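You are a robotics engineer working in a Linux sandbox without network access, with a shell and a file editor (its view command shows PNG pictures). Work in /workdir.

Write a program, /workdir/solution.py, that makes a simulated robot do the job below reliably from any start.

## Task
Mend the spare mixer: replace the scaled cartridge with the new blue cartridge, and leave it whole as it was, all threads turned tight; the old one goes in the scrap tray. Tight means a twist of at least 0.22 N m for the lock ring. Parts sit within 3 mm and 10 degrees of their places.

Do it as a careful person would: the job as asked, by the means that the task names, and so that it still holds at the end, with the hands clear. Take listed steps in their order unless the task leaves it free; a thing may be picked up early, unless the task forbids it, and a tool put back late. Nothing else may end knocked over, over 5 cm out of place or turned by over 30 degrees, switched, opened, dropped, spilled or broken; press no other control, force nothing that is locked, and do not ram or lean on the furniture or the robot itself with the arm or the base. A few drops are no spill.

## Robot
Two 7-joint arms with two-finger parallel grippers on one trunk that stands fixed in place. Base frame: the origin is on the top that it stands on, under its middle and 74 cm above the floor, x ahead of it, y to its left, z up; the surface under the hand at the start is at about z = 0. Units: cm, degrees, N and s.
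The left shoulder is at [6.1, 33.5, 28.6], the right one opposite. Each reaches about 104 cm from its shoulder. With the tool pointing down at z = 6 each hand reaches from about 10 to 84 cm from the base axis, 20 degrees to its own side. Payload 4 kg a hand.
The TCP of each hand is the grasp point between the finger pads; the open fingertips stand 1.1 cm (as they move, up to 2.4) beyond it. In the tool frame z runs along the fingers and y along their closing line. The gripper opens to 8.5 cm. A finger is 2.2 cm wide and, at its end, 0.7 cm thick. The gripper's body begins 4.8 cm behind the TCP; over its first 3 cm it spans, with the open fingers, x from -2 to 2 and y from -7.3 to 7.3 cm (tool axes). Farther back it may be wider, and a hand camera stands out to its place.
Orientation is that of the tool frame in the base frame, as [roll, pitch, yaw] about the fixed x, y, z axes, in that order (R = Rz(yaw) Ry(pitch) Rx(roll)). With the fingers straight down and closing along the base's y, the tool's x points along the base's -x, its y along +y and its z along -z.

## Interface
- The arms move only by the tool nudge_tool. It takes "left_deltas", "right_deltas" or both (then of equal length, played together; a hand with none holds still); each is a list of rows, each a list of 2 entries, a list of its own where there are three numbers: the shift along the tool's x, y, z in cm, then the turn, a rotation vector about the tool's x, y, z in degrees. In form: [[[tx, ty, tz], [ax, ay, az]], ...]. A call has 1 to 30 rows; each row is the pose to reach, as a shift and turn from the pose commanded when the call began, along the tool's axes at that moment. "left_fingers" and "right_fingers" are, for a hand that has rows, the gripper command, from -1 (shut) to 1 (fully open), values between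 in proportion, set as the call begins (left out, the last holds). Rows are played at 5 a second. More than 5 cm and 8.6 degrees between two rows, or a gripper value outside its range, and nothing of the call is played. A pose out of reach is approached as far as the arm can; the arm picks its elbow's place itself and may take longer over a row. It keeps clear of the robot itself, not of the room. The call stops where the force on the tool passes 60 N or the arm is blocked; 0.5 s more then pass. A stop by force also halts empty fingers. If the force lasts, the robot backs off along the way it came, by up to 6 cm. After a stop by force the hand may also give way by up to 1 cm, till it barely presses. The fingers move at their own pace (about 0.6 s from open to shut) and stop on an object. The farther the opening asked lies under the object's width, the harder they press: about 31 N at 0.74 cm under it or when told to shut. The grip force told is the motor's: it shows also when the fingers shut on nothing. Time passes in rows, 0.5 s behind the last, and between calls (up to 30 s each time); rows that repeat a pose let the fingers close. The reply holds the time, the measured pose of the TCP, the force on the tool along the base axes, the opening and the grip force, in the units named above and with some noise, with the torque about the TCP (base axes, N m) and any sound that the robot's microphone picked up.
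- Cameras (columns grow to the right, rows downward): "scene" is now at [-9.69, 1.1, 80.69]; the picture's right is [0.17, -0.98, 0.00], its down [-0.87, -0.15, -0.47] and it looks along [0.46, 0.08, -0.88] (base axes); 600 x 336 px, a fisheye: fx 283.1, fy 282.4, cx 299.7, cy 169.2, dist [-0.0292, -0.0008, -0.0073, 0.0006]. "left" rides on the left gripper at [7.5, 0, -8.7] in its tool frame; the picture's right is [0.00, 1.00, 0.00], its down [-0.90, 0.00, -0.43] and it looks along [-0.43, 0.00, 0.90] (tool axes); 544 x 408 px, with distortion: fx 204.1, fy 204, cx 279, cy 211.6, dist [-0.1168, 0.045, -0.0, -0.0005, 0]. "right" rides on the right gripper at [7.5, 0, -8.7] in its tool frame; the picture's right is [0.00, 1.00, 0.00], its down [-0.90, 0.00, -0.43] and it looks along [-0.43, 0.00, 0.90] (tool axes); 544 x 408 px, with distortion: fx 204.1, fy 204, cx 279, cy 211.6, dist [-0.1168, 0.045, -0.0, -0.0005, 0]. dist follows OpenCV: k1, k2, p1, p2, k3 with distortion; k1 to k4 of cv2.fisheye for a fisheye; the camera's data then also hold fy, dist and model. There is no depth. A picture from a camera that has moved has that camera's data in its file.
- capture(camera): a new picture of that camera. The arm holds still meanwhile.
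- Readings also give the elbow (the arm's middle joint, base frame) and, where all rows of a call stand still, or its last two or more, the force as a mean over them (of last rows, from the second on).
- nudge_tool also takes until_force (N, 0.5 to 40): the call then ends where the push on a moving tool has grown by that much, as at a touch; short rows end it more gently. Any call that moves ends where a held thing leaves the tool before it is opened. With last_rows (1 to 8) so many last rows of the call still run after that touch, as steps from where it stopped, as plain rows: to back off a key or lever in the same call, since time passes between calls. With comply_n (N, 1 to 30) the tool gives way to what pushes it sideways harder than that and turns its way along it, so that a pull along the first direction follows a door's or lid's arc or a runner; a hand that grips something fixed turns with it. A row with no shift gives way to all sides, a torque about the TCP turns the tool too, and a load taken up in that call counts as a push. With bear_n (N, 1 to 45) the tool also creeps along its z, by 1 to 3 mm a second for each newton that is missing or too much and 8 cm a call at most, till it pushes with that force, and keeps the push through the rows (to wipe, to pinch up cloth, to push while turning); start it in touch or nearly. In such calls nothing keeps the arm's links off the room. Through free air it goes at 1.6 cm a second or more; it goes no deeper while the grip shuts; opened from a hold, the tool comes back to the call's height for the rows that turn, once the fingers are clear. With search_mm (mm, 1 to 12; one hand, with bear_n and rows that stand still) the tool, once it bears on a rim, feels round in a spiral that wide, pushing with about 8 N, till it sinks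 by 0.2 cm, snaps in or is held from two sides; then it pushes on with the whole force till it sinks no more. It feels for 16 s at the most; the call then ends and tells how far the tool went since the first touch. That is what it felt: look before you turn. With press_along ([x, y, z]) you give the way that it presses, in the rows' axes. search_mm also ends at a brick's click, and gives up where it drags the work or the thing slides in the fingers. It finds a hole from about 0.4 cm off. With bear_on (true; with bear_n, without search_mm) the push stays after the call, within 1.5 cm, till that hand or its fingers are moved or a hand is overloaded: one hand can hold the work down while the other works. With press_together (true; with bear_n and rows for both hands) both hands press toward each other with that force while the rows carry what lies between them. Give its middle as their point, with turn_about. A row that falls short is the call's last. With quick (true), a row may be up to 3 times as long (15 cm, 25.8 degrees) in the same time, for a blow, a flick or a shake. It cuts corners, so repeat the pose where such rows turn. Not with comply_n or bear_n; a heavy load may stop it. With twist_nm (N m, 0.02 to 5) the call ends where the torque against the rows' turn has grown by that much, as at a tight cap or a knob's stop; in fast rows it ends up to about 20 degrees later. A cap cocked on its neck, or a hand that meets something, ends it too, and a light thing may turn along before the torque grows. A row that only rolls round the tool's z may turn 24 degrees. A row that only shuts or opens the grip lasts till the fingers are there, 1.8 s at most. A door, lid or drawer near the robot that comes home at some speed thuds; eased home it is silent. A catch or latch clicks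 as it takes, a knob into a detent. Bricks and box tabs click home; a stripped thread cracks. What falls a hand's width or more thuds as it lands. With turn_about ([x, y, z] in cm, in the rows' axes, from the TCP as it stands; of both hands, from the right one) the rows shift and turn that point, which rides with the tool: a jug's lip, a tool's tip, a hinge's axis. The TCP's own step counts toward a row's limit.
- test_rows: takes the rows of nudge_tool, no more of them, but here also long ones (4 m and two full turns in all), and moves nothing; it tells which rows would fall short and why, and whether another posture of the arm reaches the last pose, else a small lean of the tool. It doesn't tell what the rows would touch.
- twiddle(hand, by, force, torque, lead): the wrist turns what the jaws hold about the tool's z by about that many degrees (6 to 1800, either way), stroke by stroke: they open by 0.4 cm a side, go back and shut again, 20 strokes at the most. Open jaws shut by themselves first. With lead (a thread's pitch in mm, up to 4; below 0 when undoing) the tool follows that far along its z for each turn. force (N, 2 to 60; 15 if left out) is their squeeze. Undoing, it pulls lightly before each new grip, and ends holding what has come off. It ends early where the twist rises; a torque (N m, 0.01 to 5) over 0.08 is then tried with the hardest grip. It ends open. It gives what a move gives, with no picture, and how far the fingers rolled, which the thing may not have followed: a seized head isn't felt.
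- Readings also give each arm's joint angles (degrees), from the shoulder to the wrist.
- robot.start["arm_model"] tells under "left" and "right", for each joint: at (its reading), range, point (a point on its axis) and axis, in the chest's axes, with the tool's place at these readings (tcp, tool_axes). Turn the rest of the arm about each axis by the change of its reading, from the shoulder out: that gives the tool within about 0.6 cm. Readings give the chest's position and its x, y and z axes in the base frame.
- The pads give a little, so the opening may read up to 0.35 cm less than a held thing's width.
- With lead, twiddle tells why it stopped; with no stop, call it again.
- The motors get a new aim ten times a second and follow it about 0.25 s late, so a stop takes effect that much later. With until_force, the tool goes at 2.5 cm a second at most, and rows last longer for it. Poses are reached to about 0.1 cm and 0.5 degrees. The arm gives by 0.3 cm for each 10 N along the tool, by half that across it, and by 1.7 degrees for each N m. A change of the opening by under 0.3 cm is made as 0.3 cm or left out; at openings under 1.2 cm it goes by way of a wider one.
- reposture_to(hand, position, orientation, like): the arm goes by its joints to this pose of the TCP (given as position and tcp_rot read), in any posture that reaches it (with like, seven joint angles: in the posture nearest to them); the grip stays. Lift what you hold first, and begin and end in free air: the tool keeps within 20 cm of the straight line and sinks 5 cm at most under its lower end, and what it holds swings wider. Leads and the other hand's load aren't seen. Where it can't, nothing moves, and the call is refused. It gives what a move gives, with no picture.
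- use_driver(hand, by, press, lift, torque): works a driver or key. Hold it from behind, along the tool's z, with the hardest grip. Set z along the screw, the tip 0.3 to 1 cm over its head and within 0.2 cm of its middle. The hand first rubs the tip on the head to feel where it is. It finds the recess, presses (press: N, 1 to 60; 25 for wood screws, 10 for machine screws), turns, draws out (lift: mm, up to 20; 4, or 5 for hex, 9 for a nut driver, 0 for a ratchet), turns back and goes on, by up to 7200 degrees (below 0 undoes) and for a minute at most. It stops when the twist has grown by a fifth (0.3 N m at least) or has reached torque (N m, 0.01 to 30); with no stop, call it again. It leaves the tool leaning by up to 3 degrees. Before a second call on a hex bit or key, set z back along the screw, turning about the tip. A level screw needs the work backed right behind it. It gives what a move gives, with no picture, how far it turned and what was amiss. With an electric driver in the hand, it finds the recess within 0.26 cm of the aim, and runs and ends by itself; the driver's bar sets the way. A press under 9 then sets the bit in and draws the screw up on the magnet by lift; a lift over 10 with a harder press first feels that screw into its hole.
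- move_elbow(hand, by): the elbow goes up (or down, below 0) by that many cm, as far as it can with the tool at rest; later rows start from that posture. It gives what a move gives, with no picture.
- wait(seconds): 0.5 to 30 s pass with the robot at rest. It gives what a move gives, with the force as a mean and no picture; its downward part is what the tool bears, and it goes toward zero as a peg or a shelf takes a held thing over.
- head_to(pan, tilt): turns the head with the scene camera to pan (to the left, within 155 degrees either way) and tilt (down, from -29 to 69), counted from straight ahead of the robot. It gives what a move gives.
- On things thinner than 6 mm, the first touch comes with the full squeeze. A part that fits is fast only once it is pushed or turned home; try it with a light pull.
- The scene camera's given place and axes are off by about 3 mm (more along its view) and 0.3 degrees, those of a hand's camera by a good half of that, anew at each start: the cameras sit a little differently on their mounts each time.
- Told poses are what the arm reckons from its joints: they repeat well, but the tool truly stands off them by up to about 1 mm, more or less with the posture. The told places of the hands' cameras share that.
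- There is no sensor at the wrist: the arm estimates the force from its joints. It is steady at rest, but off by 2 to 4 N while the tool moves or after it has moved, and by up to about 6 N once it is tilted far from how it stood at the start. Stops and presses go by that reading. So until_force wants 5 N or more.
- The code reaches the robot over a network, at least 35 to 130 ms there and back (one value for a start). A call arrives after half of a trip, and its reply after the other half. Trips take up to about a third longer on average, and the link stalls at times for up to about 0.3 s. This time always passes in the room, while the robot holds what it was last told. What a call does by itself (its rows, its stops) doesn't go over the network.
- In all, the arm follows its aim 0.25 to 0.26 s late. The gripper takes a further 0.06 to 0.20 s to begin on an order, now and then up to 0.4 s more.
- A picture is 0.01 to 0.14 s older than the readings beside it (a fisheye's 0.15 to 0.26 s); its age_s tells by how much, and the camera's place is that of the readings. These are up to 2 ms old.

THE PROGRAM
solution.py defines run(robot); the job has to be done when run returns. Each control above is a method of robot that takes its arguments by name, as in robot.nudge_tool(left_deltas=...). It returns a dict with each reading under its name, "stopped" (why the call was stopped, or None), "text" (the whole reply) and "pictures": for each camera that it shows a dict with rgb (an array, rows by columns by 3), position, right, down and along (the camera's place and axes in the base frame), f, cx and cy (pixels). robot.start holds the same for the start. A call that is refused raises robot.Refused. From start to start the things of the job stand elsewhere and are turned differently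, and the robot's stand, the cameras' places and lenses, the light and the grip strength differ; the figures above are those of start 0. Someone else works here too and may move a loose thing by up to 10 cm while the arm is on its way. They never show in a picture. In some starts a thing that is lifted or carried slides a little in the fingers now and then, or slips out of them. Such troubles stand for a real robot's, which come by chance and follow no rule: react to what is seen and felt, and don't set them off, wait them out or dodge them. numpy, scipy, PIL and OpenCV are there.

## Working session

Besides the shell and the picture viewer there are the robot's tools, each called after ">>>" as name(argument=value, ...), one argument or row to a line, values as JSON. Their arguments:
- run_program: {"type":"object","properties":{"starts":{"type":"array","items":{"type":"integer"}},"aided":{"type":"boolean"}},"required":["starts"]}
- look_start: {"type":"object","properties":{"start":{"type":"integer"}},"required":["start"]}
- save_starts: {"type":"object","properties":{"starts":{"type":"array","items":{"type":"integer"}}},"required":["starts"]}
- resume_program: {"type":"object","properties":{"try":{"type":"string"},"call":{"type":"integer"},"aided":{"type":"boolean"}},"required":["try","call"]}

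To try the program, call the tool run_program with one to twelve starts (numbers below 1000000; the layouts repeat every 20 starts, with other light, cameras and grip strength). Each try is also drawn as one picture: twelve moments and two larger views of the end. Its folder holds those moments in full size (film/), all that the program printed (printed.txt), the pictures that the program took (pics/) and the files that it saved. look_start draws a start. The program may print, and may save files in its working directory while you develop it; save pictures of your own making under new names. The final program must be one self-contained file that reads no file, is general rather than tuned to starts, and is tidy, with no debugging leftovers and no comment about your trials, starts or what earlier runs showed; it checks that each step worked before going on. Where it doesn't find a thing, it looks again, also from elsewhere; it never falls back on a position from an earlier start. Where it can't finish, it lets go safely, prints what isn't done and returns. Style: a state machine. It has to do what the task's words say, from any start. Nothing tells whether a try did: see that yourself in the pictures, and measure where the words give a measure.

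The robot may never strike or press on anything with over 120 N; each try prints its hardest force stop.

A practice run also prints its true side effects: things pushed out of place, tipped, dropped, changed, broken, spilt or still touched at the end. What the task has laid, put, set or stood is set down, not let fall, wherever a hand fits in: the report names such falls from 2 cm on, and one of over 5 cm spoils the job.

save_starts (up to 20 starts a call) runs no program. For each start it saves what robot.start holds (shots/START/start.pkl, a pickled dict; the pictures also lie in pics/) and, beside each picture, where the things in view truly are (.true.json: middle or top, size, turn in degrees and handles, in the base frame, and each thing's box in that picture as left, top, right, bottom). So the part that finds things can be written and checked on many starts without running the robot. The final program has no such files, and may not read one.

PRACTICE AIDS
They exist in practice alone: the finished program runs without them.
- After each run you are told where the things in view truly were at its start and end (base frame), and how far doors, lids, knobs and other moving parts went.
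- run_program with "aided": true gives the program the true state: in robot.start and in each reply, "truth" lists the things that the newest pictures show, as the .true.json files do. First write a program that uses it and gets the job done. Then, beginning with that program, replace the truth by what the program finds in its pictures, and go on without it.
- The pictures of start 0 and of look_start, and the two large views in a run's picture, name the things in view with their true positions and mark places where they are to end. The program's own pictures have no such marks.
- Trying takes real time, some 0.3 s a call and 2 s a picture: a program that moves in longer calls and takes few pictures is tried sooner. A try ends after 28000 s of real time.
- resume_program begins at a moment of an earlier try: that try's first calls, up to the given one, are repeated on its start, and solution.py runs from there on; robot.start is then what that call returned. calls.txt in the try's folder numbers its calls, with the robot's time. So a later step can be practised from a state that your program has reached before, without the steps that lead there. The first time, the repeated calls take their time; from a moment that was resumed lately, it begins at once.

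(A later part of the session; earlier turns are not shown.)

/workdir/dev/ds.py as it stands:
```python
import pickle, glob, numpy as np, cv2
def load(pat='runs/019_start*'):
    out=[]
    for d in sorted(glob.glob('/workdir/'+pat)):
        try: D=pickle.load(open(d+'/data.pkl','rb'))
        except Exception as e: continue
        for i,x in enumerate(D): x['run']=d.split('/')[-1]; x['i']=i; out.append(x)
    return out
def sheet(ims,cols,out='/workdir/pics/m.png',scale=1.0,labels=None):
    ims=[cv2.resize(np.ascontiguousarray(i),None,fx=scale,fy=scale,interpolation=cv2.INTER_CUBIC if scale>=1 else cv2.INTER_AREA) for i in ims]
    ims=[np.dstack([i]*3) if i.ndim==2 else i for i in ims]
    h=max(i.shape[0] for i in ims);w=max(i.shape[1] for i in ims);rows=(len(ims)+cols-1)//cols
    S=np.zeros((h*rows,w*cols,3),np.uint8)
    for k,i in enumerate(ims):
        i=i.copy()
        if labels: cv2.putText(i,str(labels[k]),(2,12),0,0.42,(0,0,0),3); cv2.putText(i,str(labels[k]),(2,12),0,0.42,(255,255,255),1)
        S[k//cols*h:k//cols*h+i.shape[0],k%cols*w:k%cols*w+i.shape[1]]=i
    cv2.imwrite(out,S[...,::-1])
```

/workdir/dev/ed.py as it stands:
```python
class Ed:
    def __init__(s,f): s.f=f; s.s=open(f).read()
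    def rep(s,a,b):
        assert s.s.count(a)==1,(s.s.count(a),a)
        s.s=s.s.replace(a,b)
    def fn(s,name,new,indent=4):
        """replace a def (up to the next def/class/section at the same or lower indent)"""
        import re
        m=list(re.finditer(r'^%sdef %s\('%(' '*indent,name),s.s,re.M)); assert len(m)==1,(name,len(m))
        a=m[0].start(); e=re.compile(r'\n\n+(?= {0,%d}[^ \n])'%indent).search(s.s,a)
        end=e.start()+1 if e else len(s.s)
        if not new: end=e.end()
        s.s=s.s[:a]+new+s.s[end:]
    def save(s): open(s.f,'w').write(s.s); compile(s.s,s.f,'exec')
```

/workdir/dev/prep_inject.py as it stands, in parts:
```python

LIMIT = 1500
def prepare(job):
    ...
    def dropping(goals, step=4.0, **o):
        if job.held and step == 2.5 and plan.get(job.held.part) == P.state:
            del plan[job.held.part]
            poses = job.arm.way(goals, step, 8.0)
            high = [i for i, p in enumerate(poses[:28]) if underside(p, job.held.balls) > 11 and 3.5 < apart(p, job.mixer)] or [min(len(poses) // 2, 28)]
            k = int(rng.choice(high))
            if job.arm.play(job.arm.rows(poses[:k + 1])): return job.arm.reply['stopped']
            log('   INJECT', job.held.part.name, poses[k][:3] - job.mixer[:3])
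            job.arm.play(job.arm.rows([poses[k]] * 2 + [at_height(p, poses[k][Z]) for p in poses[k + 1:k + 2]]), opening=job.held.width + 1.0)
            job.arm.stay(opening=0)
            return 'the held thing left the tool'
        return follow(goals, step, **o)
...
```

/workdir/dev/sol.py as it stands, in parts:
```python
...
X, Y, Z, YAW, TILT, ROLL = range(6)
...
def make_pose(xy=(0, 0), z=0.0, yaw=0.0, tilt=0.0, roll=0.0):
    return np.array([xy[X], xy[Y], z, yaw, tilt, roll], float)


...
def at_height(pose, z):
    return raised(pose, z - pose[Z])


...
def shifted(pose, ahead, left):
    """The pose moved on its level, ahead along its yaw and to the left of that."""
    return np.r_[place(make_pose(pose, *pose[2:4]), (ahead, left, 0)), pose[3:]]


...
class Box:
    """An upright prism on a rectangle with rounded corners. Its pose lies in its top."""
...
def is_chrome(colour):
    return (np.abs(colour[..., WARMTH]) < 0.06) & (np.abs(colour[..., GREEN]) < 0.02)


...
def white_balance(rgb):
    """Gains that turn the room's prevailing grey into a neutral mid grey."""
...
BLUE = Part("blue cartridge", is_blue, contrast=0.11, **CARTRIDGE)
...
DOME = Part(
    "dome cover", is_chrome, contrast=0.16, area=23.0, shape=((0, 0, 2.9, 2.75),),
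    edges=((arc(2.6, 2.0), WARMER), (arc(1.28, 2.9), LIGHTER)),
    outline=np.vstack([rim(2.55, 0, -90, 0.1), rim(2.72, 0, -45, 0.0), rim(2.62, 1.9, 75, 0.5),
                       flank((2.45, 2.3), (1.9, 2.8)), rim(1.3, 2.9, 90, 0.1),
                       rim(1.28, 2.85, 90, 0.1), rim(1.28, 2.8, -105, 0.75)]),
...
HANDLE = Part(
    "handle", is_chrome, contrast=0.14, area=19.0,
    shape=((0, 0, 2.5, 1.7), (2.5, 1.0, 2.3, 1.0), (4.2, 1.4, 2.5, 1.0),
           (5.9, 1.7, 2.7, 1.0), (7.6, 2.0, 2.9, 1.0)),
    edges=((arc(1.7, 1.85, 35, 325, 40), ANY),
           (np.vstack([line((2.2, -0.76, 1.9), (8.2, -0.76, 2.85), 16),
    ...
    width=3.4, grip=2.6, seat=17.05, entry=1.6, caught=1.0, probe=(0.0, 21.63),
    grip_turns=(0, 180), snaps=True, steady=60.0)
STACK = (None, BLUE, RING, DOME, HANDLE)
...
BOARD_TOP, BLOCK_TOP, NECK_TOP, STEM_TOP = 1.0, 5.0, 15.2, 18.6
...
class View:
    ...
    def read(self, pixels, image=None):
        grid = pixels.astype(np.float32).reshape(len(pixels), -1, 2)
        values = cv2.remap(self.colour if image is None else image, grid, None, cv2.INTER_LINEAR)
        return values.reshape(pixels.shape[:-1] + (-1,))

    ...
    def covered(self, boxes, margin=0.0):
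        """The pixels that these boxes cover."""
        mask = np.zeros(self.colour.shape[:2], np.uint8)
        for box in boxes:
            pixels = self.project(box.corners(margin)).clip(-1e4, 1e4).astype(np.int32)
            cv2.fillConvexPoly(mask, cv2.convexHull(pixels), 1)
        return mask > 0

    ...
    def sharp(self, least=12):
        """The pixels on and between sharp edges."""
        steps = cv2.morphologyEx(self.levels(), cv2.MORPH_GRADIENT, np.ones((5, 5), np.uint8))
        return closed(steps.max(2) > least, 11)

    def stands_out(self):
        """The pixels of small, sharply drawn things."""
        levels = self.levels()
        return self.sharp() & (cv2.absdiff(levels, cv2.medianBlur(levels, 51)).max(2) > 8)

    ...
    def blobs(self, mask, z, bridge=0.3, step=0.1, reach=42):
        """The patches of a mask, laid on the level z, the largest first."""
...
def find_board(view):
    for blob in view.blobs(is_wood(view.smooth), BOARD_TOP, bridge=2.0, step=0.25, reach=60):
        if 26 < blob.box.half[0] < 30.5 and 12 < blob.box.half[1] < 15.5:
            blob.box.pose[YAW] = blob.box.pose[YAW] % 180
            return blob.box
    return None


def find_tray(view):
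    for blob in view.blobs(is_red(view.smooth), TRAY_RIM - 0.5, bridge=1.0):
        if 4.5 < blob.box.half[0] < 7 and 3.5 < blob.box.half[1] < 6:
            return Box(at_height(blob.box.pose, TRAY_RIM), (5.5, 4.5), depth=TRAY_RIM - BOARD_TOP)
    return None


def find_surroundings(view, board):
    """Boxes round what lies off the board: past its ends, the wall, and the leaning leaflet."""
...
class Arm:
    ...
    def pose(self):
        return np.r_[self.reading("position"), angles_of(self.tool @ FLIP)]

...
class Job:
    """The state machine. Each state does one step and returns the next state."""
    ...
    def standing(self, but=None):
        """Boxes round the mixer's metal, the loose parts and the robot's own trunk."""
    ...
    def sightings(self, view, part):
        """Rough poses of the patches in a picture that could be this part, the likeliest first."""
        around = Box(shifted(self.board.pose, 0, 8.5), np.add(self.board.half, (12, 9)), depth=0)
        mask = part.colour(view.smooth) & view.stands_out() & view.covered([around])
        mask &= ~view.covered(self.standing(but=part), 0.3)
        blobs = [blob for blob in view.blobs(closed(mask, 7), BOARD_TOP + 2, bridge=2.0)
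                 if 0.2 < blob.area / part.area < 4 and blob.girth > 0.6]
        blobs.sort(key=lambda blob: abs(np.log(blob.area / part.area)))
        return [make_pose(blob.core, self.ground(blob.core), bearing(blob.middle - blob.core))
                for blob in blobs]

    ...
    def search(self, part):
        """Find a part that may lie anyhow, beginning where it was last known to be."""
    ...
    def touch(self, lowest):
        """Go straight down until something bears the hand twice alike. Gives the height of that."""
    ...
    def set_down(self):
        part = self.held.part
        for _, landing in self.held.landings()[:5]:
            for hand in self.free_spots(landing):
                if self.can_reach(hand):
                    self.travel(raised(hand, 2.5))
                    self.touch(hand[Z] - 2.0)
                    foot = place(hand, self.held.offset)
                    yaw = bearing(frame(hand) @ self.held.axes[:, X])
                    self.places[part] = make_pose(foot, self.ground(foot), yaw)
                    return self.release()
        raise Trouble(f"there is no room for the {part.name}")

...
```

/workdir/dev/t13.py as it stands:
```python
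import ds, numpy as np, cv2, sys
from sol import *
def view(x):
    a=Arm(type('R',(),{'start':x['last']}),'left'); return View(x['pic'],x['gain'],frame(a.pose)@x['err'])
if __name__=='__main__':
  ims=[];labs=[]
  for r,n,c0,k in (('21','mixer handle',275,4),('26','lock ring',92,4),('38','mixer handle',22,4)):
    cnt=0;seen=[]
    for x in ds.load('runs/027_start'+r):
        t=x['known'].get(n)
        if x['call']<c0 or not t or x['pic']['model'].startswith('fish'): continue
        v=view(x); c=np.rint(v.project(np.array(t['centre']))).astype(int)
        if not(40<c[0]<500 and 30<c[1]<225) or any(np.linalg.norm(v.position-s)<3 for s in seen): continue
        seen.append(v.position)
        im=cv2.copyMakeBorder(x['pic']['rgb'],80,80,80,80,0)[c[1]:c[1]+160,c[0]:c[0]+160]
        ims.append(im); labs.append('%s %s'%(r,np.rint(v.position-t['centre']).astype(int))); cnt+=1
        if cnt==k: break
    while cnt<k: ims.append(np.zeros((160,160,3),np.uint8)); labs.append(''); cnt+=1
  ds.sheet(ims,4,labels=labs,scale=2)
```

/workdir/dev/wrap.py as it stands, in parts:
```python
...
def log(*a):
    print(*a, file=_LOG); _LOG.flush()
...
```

```bash
cd /workdir/runs/033_start41; sed -n 1,32p log.txt | cut -c1-250; python - <<'E'
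import pickle,sys
sys.path.insert(0,'/workdir/dev')
import ds
D=ds.load('runs/033_start41')
i=[k for k,x in enumerate(D) if x['state']=='retrieve'][0]
ds.sheet([x['pic']['rgb'] for x in D[i-1:i+5]],3)
E
```

```text
FIND_WORK call 0 t 1.1 handle
SURVEY call 4 t 6.3 handle
 q0.93/0.18 q0.50/0.18 q0.00/0.86 q0.07/1.04   look_into_mixer [34.85 -1.39  0.   90.13  0.    0.  ] handle err [-0.25  0.08] 0.1 tilt 0
 q0.95/0.52 q0.51/0.52 q0.00/0.76 q0.00/0.36 q0.85/0.01 q0.44/0.01 q0.00/0.62 q0.00/0.35   look_into_mixer [35.31 -1.65  0.   89.94  0.    0.  ] handle err [ 0.21 -0.18] -0.1 tilt 0
INSPECT call 16 t 18.4 handle
 q0.90/0.25 q0.48/0.25 q0.00/0.88 q0.06/0.91   look_into_mixer [35.09 -1.54  0.   91.28  0.    0.  ] handle err [-0.01 -0.07] 1.3 tilt 0
TAKE_OFF call 19 t 22.2 handle
   grab handle [35.09 -1.58 19.73 91.6   0.   -0.1 ] [-0.02 -0.   -2.68] 3.4
PUT_AWAY call 25 t 31.1 handle
   heard 32.2 pop
   !! STOP 28 33.8 [32.95, -3.34, 24.3] stopped in row 5 (left hand): the held thing left the tool; the commanded pose is now the measured one
   !! INHAND 33.8 mixer handle [-10.39 -19.19  19.15] tilt 46 [51.9, 11.2, 2.4] op 0.0
  ## put_away: the handle has slipped
RECOVER call 28 t 33.8 dome cover
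   !! INHAND 35.3 mixer handle [ 0.81 -2.07  1.47] tilt 19 [54.0, 10.4, 0.9] op 0.0
INSPECT call 32 t 39.4 dome cover
 q0.95/0.02 q0.97/0.01 q0.06/1.00 q0.06/0.83   look_into_mixer [35.09 -1.53  0.   89.23  0.    0.  ] dome cover err [-0.01 -0.06] -0.8 tilt 0
RETRIEVE call 35 t 41.5 dome cover
  ## retrieve: the handle is not to be seen
RECOVER call 59 t 62.0 dome cover
INSPECT call 63 t 67.3 dome cover
 q0.95/0.01 q0.96/0.03 q0.06/1.00 q0.04/0.84   look_into_mixer [35.07 -1.52  0.   89.88  0.    0.  ] dome cover err [-0.03 -0.05] -0.1 tilt 0
RETRIEVE call 66 t 71.8 dome cover
  ## retrieve: the handle is not to be seen
RECOVER call 90 t 92.1 dome cover
INSPECT call 94 t 97.5 dome cover
 q0.95/0.03 q0.97/0.01 q0.10/0.08 q0.05/0.82   look_into_mixer [35.08 -1.52  0.   90.07  0.    0.  ] dome cover err [-0.02 -0.05] 0.1 tilt 0
RETRIEVE call 97 t 101.9 dome cover
  ## retrieve: the handle is not to be seen
RECOVER call 121 t 122.1 dome cover
INSPECT call 125 t 127.4 dome cover
 q0.93/0.03 q0.95/0.03 q0.09/0.10 q0.05/0.85   look_into_mixer [35.08 -1.5   0.   89.49  0.    0.  ] dome cover err [-0.02 -0.03] -0.5 tilt 0
```

View /workdir/pics/m.png

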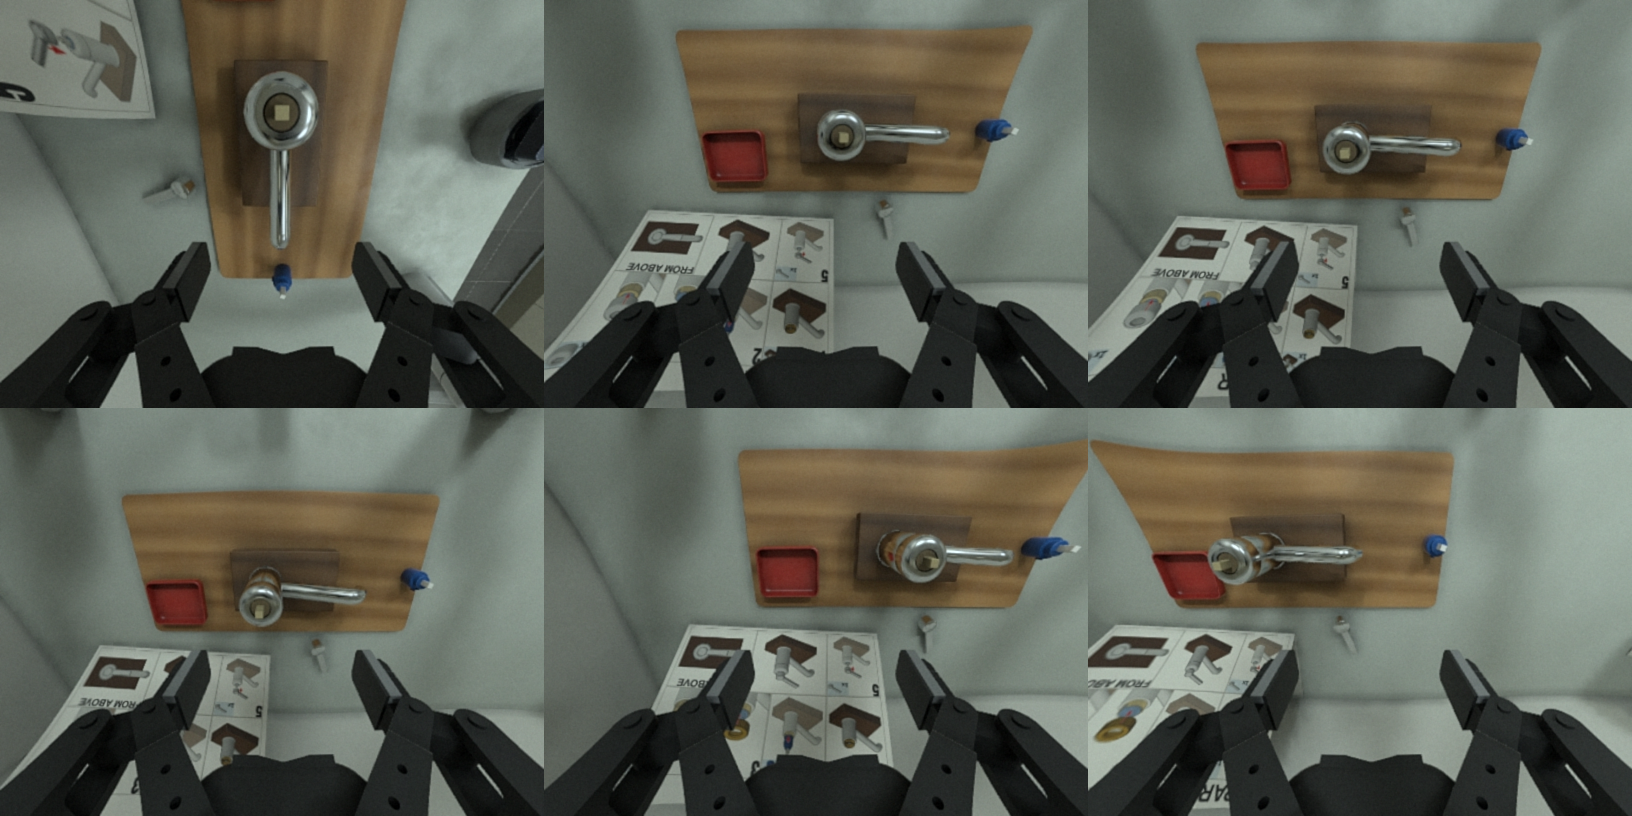

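```bash
cd /workdir/runs; python - <<'E'
import glob,re,numpy as np
for d in sorted(glob.glob('02[2-8]_start*')):
    try: L=open(d+'/log.txt').read().split('\n')
    except: continue
    st='';m=None
    for i,l in enumerate(L):
        if re.match(r'[A-Z_]+ call',l): st=l.split()[0]; top=' '.join(l.split()[5:])
        g=re.search(r'look_into_mixer \[\s*([-\d.]+)\s+([-\d.]+)',l)
        if g: m=np.array([float(g[1]),float(g[2]),0])
        g=re.search(r'STOP \d+ ([\d.]+) (\[.*?\]).*left the tool',l)
        if g and not st.startswith('PRESS'):
            p=np.array(eval(g[2]))-m
            fin=''
            for k in L[i+1:i+7]:
                h=re.search(r'INHAND [\d.]+ (\w+ \w+) .*tilt (\d+) (\[.*?\])',k)
                if h: fin='%s t%s %s'%(h[1],h[2],(np.array(eval(h[3]))-m).round(0))
            print(d[1:],st,top,p.round(1),fin)
E
```

```text
23_start5 PUT_AWAY scaled cartridge [ 0.   0.  22.7] 
24_start14 PUT_AWAY lock ring [-0.1  0.1 21.6] 
24_start14 PUT_ON dome cover [-10.   -8.7  14.4] 
24_start7 PUT_ON None [-0.6 26.7 20.9] 
24_start8 PUT_ON blue cartridge [-10.5 -21.3  17. ] 
24_start9 PUT_AWAY lock ring [ 0.1 -0.  21.6] 
24_start9 UNSCREW lock ring [-0.  -0.3 16.6] 
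24_start9 PUT_ON blue cartridge [ 6.1 16.  17. ] 
26_start34 PUT_ON None [ 1.4 24.8 20.1] 
27_start21 PUT_ON blue cartridge [ -9.8 -21.8  15.3] 
27_start21 PUT_ON dome cover [-9.4 -8.3 23.7] 
27_start21 PUT_ON dome cover [-9.8 -8.4 16.8] 
27_start26 PUT_AWAY lock ring [ -9.5 -14.5  23.6] lock ring t40 [ -7. -10.   3.]
27_start38 PUT_AWAY handle [-3.8 -3.1 24.3] mixer handle t19 [4. 8. 6.]
28_start24 PUT_ON None [-1.8 25.  25. ] 
28_start25 PUT_AWAY scaled cartridge [  4.  -15.3  25.8] scaled cartridge t90 [10. -7.  3.]
```

```bash
cd /workdir/dev; export OMP_NUM_THREADS=1 OPENBLAS_NUM_THREADS=1; python - <<'E'
from ed import Ed
e=Ed('sol.py')
e.rep('''        around = Box(shifted(self.board.pose, 0, 8.5), np.add(self.board.half, (12, 9)), depth=0)
        mask = part.colour(view.smooth) & view.stands_out() & view.covered([around])
        mask &= ~view.covered(self.standing(but=part), 0.3)
''','''        around = Box(self.board.pose, np.add(self.board.half, (14, 18)), depth=0)
        mask = part.colour(view.smooth) & view.stands_out() & view.covered([around])
        mask &= ~view.covered(self.standing(but=part), 0.3) & ~view.covered(self.surroundings)
''')
e.save()
E
cat > t24.py <<'E'
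from t13 import *
import glob,pickle,sys
np.set_printoptions(precision=1,suppress=True,linewidth=200)
class R: start={'left_position':[30,0,25],'left_tcp_rot':[180,0,-90],'left_opening':8.5}
d='runs/033_start41'
D=ds.load(d); x=[x for x in D if x['state']=='survey'][0]; x['gain']=white_balance(x['pic']['rgb']); v=view(x)
j=Job(R); j.board=find_board(v); j.tray=find_tray(v); j.mixer=make_pose((35.1,-1.5),0,90); j.top=DOME; j.surroundings=find_surroundings(v,j.board)
j.places[BLUE]=make_pose((34.6,26.5),1)
ims=[]
for x in [x for x in D if x['state']=='retrieve'][:8]:
    v=view(x); print(v.position,[g[[0,1,3]] for g in j.sightings(v,HANDLE)])
    im=x['pic']['rgb'].copy(); im[v.covered(j.surroundings)]//=2; im[is_chrome(v.smooth)&v.stands_out(),0]=255; ims.append(im)
ds.sheet(ims[:6],3)
E
python t24.py
```

```text
[33.1 -3.6 40.1] [array([51.2,  7.9, 25.8])]
[31.5  0.9 40. ] [array([49. ,  8.4, -2.5])]
[25.5  0.8 40.1] []
[ 31.6 -13.3  40. ] [array([ 51.4,   7.2, 113.8])]
[31.4 14.8 40.1] []
[39.6  0.8 40. ] [array([ 51.8,   7.9, 102.1])]
[ 38.4 -13.2  40.1] [array([ 51.5,   7.1, 111.5])]
[38.6 14.8 40. ] [array([49.2,  9.3, -5.8])]
```

View /workdir/pics/m.png

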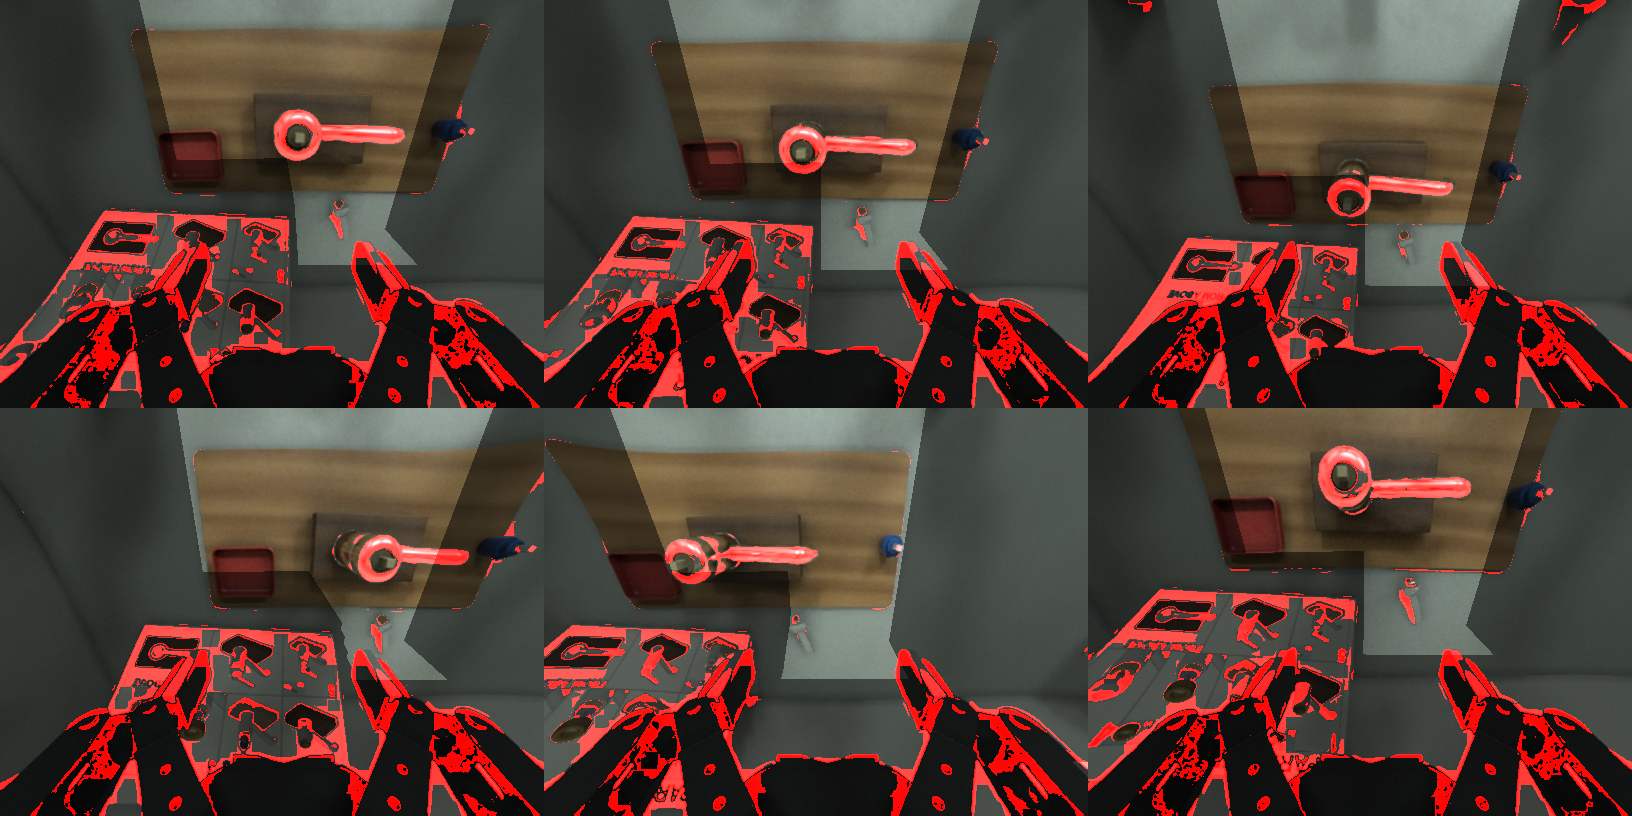

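```bash
cd /workdir/dev; export OMP_NUM_THREADS=1 OPENBLAS_NUM_THREADS=1; python - <<'E'
from ed import Ed
e=Ed('sol.py')
e.fn('find_surroundings','''def find_surroundings(view, board):
    """Boxes round what lies off the board: past its ends, the wall, and the leaning leaflet."""
    def box(origin, ahead, left, half, top):
        return Box(at_height(shifted(origin, ahead, left), top), half, depth=top)

    length, width = board.half
    corner = shifted(board.pose, length, -width - 2)
    beyond = view.covered([box(board.pose, 0, -width - 13, (45, 10), BOARD_TOP)])
    for blob in view.blobs(view.sharp(8) & beyond, 0, bridge=3.0, step=0.2)[:1]:
        blob.box.pose[YAW] %= 180
        if blob.box.half[0] > 8 and abs(blob.box.pose[YAW] - board.pose[YAW]) < 15:
            corner = shifted(blob.box.pose, *np.add(blob.box.half, (0.5, 1.0)))
    return [*(box(board.pose, end * (length + 30), 0, (15, 45), 14) for end in (-1, 1)),
            box(board.pose, 0, -width - 34, (60, 10), 30),
            *(box(corner, -40, -8.5 - top / 2, (40, 10), top) for top in range(3, 28, 3))]
''',0)
e.save()
E
python t24.py; sed -i "s/underside(p, job.held.balls) > 11 and 3.5 < apart(p, job.mixer)/underside(p, job.held.balls) > 9 and (2.0 < apart(p, job.mixer) or rng.random() < 0.3)/" prep_inject.py; sed -i "s/^LIMIT = 1500/LIMIT = 1200/" prep_inject.py;  cat sol.py wrap.py > ../solution.py
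```

```text
[33.1 -3.6 40.1] [array([51.2,  7.9, 25.8])]
[31.5  0.9 40. ] [array([49. ,  8.4, -2.5])]
[25.5  0.8 40.1] []
[ 31.6 -13.3  40. ] [array([ 51.4,   7.2, 113.8])]
[31.4 14.8 40.1] []
[39.6  0.8 40. ] [array([ 51.8,   7.9, 102.1])]
[ 38.4 -13.2  40.1] [array([ 51.5,   7.1, 111.5])]
[38.6 14.8 40. ] [array([49.2,  9.3, -6.1])]
```

>>> resume_program(
  try="runs/033_start41",
  call=1,
  aided=true,
)

```text
start 41: the program ran to its end; ended at 864 s after 515 calls; force stops 0; side effects: none; picture: runs/034_start41/film.png
truly, at the start (base frame, cm): blue cartridge middle [34.6, 26.5, 4.4], turned -15.0 degrees; dome cover middle [35.1, -1.5, 15.3], turned -90.0 degrees; mixer handle middle [35.1, 1.9, 18.5], turned -90.0 degrees; mixer scrap top [39.6, -19.5, 1.4], turned -90.0 degrees; mixer leaflet middle [62.1, -22.8, 13.3], turned -93.0 degrees; scrap tray middle [39.6, -19.5, 2.3], turned -90.0 degrees; spare mixer middle [35.1, 3.4, 8.1], turned -90.0 degrees; square flask middle [54.6, 6.0, 83.0], turned -84.0 degrees; tidy tray middle [56.6, -14.0, 78.2], turned -90.0 degrees; tidy parts board middle [59.1, -14.0, 78.7], turned -90.0 degrees; sponge cradle middle [53.1, -34.0, 79.1], turned -95.0 degrees; mixer parts board middle [33.6, 1.0, 0.5], turned -90.0 degrees
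truly, at the end (base frame, cm): dome cover middle [35.1, -1.6, 15.3], turned -84.0 degrees; mixer handle middle [35.2, 1.8, 18.5], turned -93.0 degrees; scaled cartridge middle [39.7, -19.8, 4.8], turned -90.0 degrees; mixer scrap top [39.6, -19.5, 1.4], turned -90.0 degrees; spare mixer middle [35.0, 3.3, 8.1], turned -89.0 degrees; mixer parts board middle [33.6, 1.0, 0.5], turned -90.0 degrees; scrap tray middle [39.6, -19.5, 2.3], turned -90.0 degrees; mixer leaflet middle [62.1, -22.8, 13.3], turned -93.0 degrees
put_away: the handle has slipped
retrieve: nothing is felt under the hand
recover: nothing is felt under the hand
recover: nothing is felt under the hand
recover: nothing is felt under the hand
recover: nothing is felt under the hand
recover: nothing is felt under the hand
The mixer is mended.
```

```bash
cd /workdir/runs/034_start41; sed -n 8,90p log.txt | sed -E 's/ q[0-9.]+\/[0-9.]+//g' | cut -c1-200; python - <<'E'
import pickle,sys
sys.path.insert(0,'/workdir/dev')
import ds
D=ds.load('runs/034_start41')
i=[k for k,x in enumerate(D) if x['state']=='retrieve'][0]
ds.sheet([x['pic']['rgb'][:260] for x in D[i:i+12]],3,labels=[x['call'] for x in D[i:i+12]])
E
```

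```text
   grab handle [35.07 -1.47 19.66 91.7   0.1  -0.  ] [-0.05  0.   -2.59] 3.4
PUT_AWAY call 22 t 30.1 handle
   heard 31.2 pop
   !! STOP 25 32.7 [33.38, -3.02, 24.3] stopped in row 5 (left hand): the held thing left the tool; the commanded pose is now the measured one
   !! INHAND 32.7 mixer handle [ 1.82  6.59 16.06] tilt 75 [26.9, -1.5, 5.4] op 0.0
  ## put_away: the handle has slipped
RECOVER call 25 t 32.7 dome cover
   heard 34.3 thud
   !! INHAND 34.3 mixer handle [-2.47  1.64  1.29] tilt 149 [25.2, 0.9, 4.1] op 0.0
INSPECT call 29 t 38.4 dome cover
   look_into_mixer [35.07 -1.53  0.   89.63  0.    0.  ] dome cover err [-0.03 -0.06] -0.4 tilt 0
RETRIEVE call 32 t 40.5 dome cover
   fallen handle [  21.79   -0.6     3.61   19.76  -31.9  -169.97] 0.22 4.4
   search handle [  21.79   -0.6     3.61   19.76  -31.9  -169.97] TRUE [[25.2, 0.9, 4.1], -159.0, 149]
   stands_ready False
   grab handle [22.7   0.29  3.9  50.2  29.8   0.  ] [-0.96  0.13 -0.9 ] 3.4
   unreachable left hand would fall short: row 4, 5, 6, 7, 8, 9, 10, 11 (row 4: joint 6 at its end (1 is at the shoulder); short by 0.9 cm and 8.0 degrees; no clear 
   unreachable left hand would fall short: row 4, 5, 6, 7, 8, 9, 10 (row 4: the arm would meet the other arm; short by 0.8 cm and 9.0 degrees; another posture of the
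   unreachable left hand would fall short: row 4, 5, 6, 7, 8, 9, 10, 11 (row 4: the arm would meet the other arm; short by 1.7 cm and 13.0 degrees; no clear posture 
   !! INHAND 99.9 mixer handle [-0.17  0.02  0.09] tilt 73 [40.4, 14.4, 22.3] op 3.4
   !! INHAND 102.5 mixer handle [ 0.   -0.03 -0.01] tilt 62 [42.4, 15.5, 10.2] op 3.4
   !! INHAND 107.1 mixer handle [-0.02 -0.05  0.03] tilt 65 [42.4, 15.5, 5.8] op 3.4
  ## retrieve: nothing is felt under the hand
RECOVER call 68 t 107.1 dome cover
   unreachable left hand would fall short: row 3, 4, 5, 6, 7, 8, 9, 10, 11 (row 3: joint 6 at its end (1 is at the shoulder); short by 1.6 cm and 8.0 degrees; no cle
  ## recover: nothing is felt under the hand
RECOVER call 73 t 116.5 dome cover
   unreachable left hand would fall short: row 3, 4, 5, 6, 7, 8, 9, 10, 11 (row 3: joint 6 at its end (1 is at the shoulder); short by 1.5 cm and 7.0 degrees; no cle
  ## recover: nothing is felt under the hand
RECOVER call 78 t 125.9 dome cover
   unreachable left hand would fall short: row 3, 4, 5, 6, 7, 8, 9, 10, 11 (row 3: joint 6 at its end (1 is at the shoulder); short by 1.5 cm and 7.0 degrees; no cle
  ## recover: nothing is felt under the hand
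RECOVER call 83 t 135.3 dome cover
   unreachable left hand would fall short: row 3, 4, 5, 6, 7, 8, 9, 10, 11 (row 3: joint 6 at its end (1 is at the shoulder); short by 1.6 cm and 8.0 degrees; no cle
  ## recover: nothing is felt under the hand
RECOVER call 88 t 144.8 dome cover
   unreachable left hand would fall short: row 3, 4, 5, 6, 7, 8, 9, 10, 11 (row 3: joint 6 at its end (1 is at the shoulder); short by 1.5 cm and 8.0 degrees; no cle
  ## recover: nothing is felt under the hand
RECOVER call 93 t 154.3 dome cover
   unreachable left hand would fall short: row 3, 4, 5, 6, 7, 8, 9, 10, 11 (row 3: joint 6 at its end (1 is at the shoulder); short by 1.5 cm and 7.0 degrees; no cle
   touch 3.6 lowest 3.44 true-believed [ -0.4   -1.6    5.94   7.07 111.66] off axis 
   !! MOVED 167.1 mixer handle [42.4, 15.5, 5.8] -74.0 -> [40.6, 15.0, 5.3] -41.0 90
   !! MOVED 168.3 mixer handle [40.6, 15.0, 5.3] -41.0 -> [39.8, 18.4, 2.3] -60.0 90
   release [ 45.56  18.31   5.71 239.7  -60.1    0.1 ]
INSPECT call 101 t 168.3 dome cover
   look_into_mixer [35.09 -1.56  0.   89.48  0.    0.  ] dome cover err [-0.01 -0.09] -0.5 tilt 0
RETRIEVE call 105 t 175.5 dome cover
   fallen handle [ 42.78  16.12   3.   120.28   7.16 -90.16] 0.238 4.7
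   search handle [ 42.78  16.12   3.   120.28   7.16 -90.16] TRUE [[39.8, 18.4, 2.3], -60.0, 90]
   stands_ready False
   grab handle [ 42.    14.89   4.13 120.6  -29.8   -0.3 ] [ 0.05 -1.25 -1.34] 2.24
   unreachable left hand would fall short: row 5, 6, 7, 8, 9, 10, 11, 12 (row 5: the arm would meet the robot's body; short by 5.9 cm and 35.0 degrees; another postu
   unreachable left hand would fall short: row 5, 6, 7, 8, 9, 10, 11, 12 (row 5: the arm would meet the robot's body; short by 4.5 cm and 25.0 degrees; another postu
   !! INHAND 229.7 mixer handle [-0.05  0.    0.01] tilt 32 [28.6, 16.7, 5.0] op 2.24
   touch 4.62 lowest 2.55 true-believed [-0.5  -0.72  0.41 -1.8   5.88] off axis 
   !! MOVED 235.3 mixer handle [28.6, 16.6, 2.7] -27.0 -> [28.8, 16.7, 2.2] -26.0 26
   !! MOVED 236.5 mixer handle [28.8, 16.7, 2.2] -26.0 -> [30.3, 18.2, 1.9] -5.0 19
   release [ 35.88  18.37   6.77 119.3   10.    60.  ]
INSPECT call 142 t 236.5 dome cover
   look_into_mixer [35.08 -1.54  0.   89.91  0.    0.  ] dome cover err [-0.02 -0.07] -0.1 tilt 0
RETRIEVE call 146 t 241.3 dome cover
   unreachable left hand would fall short: row 2, 3, 4, 5 (row 2: joint 4 at its end (1 is at the shoulder); short by 1.6 cm and 7.0 degrees; another posture of the 
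   fallen handle [ 33.97  17.66   1.88 175.42  17.66   8.42] 0.344 4.5
   search handle [ 33.97  17.66   1.88 175.42  17.66   8.42] TRUE [[30.3, 18.2, 1.9], -5.0, 19]
   measure handle [ 33.38  17.9    1.   174.57   0.     0.  ] err [-0.58  0.02] -0.4 tilt 19
   stands_ready False
   unreachable left hand would fall short: row 5, 6, 7, 8, 9, 10, 11, 12, 13 (row 5: joint 4 at its end (1 is at the shoulder); short by 1.0 cm and 47.0 degrees; ano
   unreachable left hand would fall short: row 5, 6, 7, 8, 9, 10, 11, 12, 13 (row 5: joint 4 at its end (1 is at the shoulder); short by 0.6 cm and 32.0 degrees; ano
   unreachable left hand would fall short: row 1, 2, 3, 4, 5, 6, 7, 8, 9 (row 1: joint 4 at its end (1 is at the shoulder); short by 2.8 cm and 26.0 degrees; another
   unreachable left hand would fall short: row 1, 2, 3, 4, 5, 6, 7, 8, 9 (row 1: joint 4 at its end (1 is at the shoulder); short by 2.5 cm and 20.0 degrees; another
   unreachable left hand would fall short: row 1, 2, 3, 4, 5, 6, 7, 8, 9, 10 (row 1: joint 4 at its end (1 is at the shoulder); short by 3.1 cm and 41.0 degrees; no 
   unreachable left hand would fall short: row 5, 6, 7, 8, 9, 10, 11, 12, 13, 14 (row 5: joint 4 at its end (1 is at the shoulder); short by 1.2 cm and 67.0 degrees;
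   unreachable left hand would fall short: row 5, 6, 7, 8, 9, 10, 11, 12, 13, 14 (row 5: joint 4 at its end (1 is at the shoulder); short by 0.8 cm and 51.0 degrees;
   unreachable left hand would fall short: row 1, 2, 3, 4, 5, 6, 7, 8, 9, 10 (row 1: joint 4 at its end (1 is at the shoulder); short by 2.4 cm and 36.0 degrees; no 
   grab handle [ 33.32  17.94   4.31 158.4   15.1   -0.1 ] [-0.06  0.06 -2.51] 3.37
   !! INHAND 292.7 mixer handle [-0.07 -0.05  0.05] tilt 2 [24.2, -7.0, 4.8] op 3.37
   touch 3.89 lowest 1.6 true-believed [ 0.07  0.23 -0.15 -1.14  1.77] off axis 
   !! MOVED 298.5 mixer handle [24.2, -7.0, 2.6] -75.0 -> [23.9, -6.7, 1.9] -75.0 19
   release [ 25.06 -11.02   8.4   90.1   -4.1   -0.1 ]
INSPECT call 192 t 299.7 dome cover
   straighten [4.9, 35.1, -77.6, 85.3, 34.2, 87.1, 8.0] -> [53.2, 15.9, 5.3, 87.3, -1.5, 77.0, 12.1] 4.7 []
   look_into_mixer [35.08 -1.56  0.   89.22  0.    0.  ] dome cover err [-0.02 -0.09] -0.8 tilt 0
RETRIEVE call 198 t 309.6 dome cover
```

View /workdir/pics/m.png

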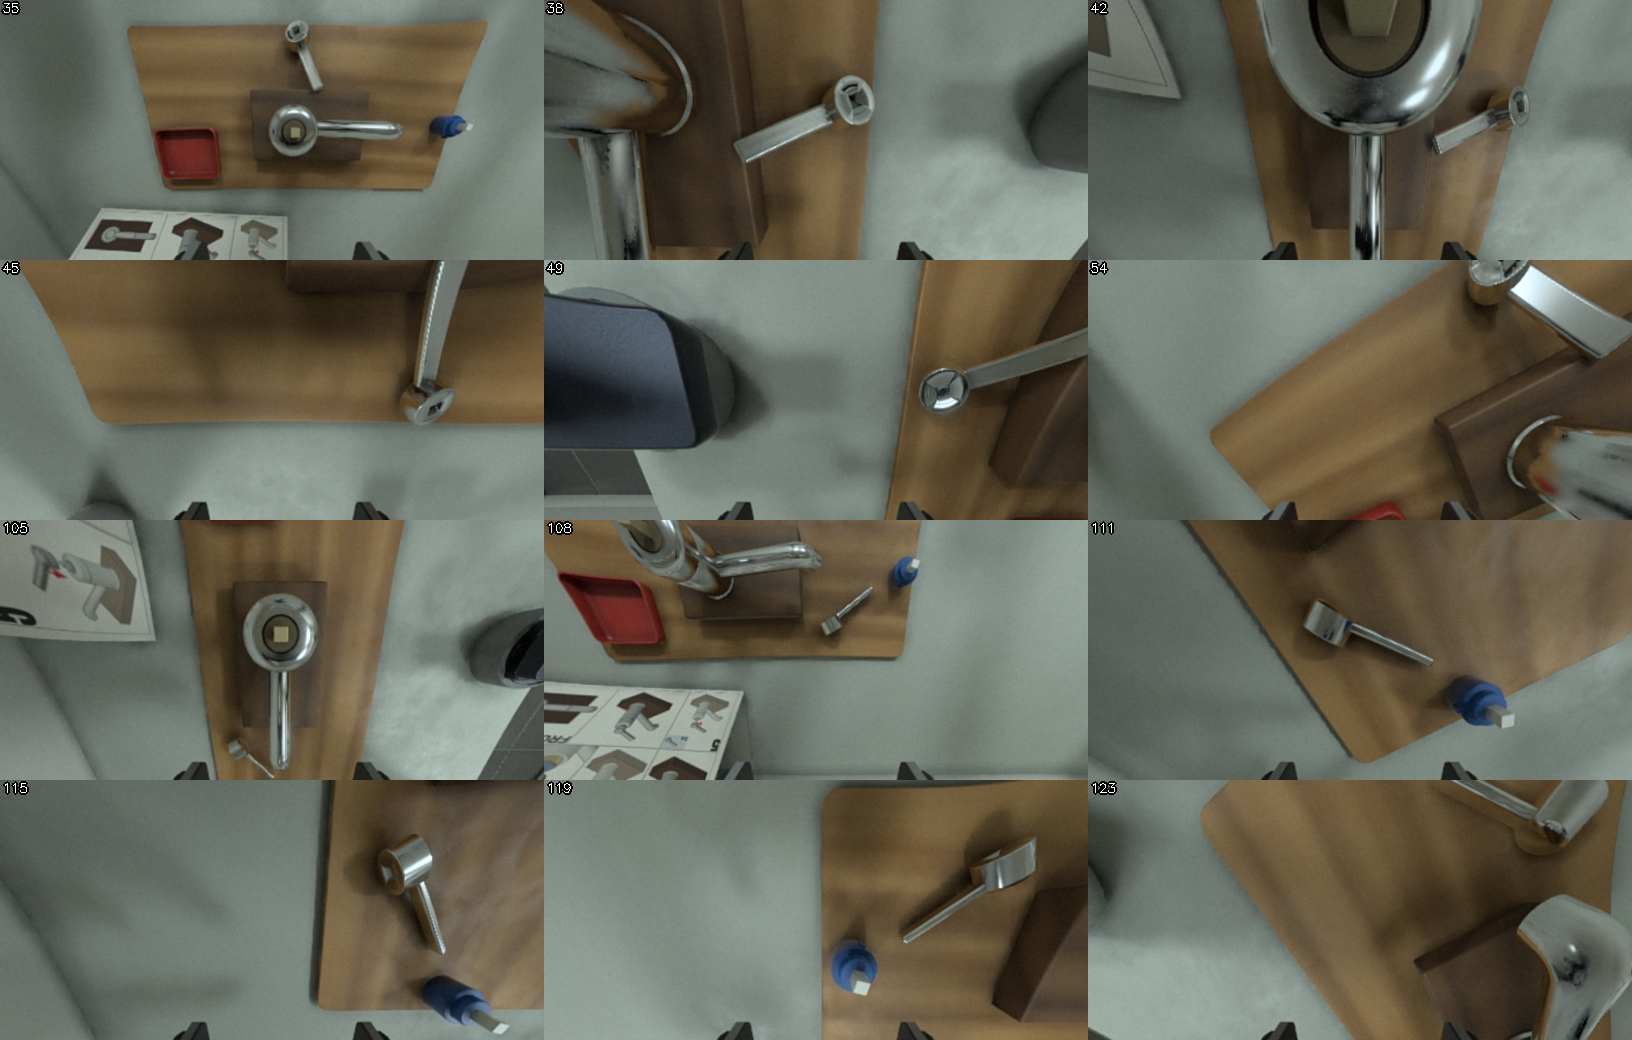

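```bash
cd /workdir/dev; python - <<'E'
from ed import Ed
e=Ed('sol.py')
e.rep("self.touch(hand[Z] - 2.0)","self.touch(hand[Z] - 4.0)")
e.rep("steady=60.0","steady=56.0")
e.save()
E
cat sol.py wrap.py prep_inject.py > ../solution.py
```

```text
(no output)
```

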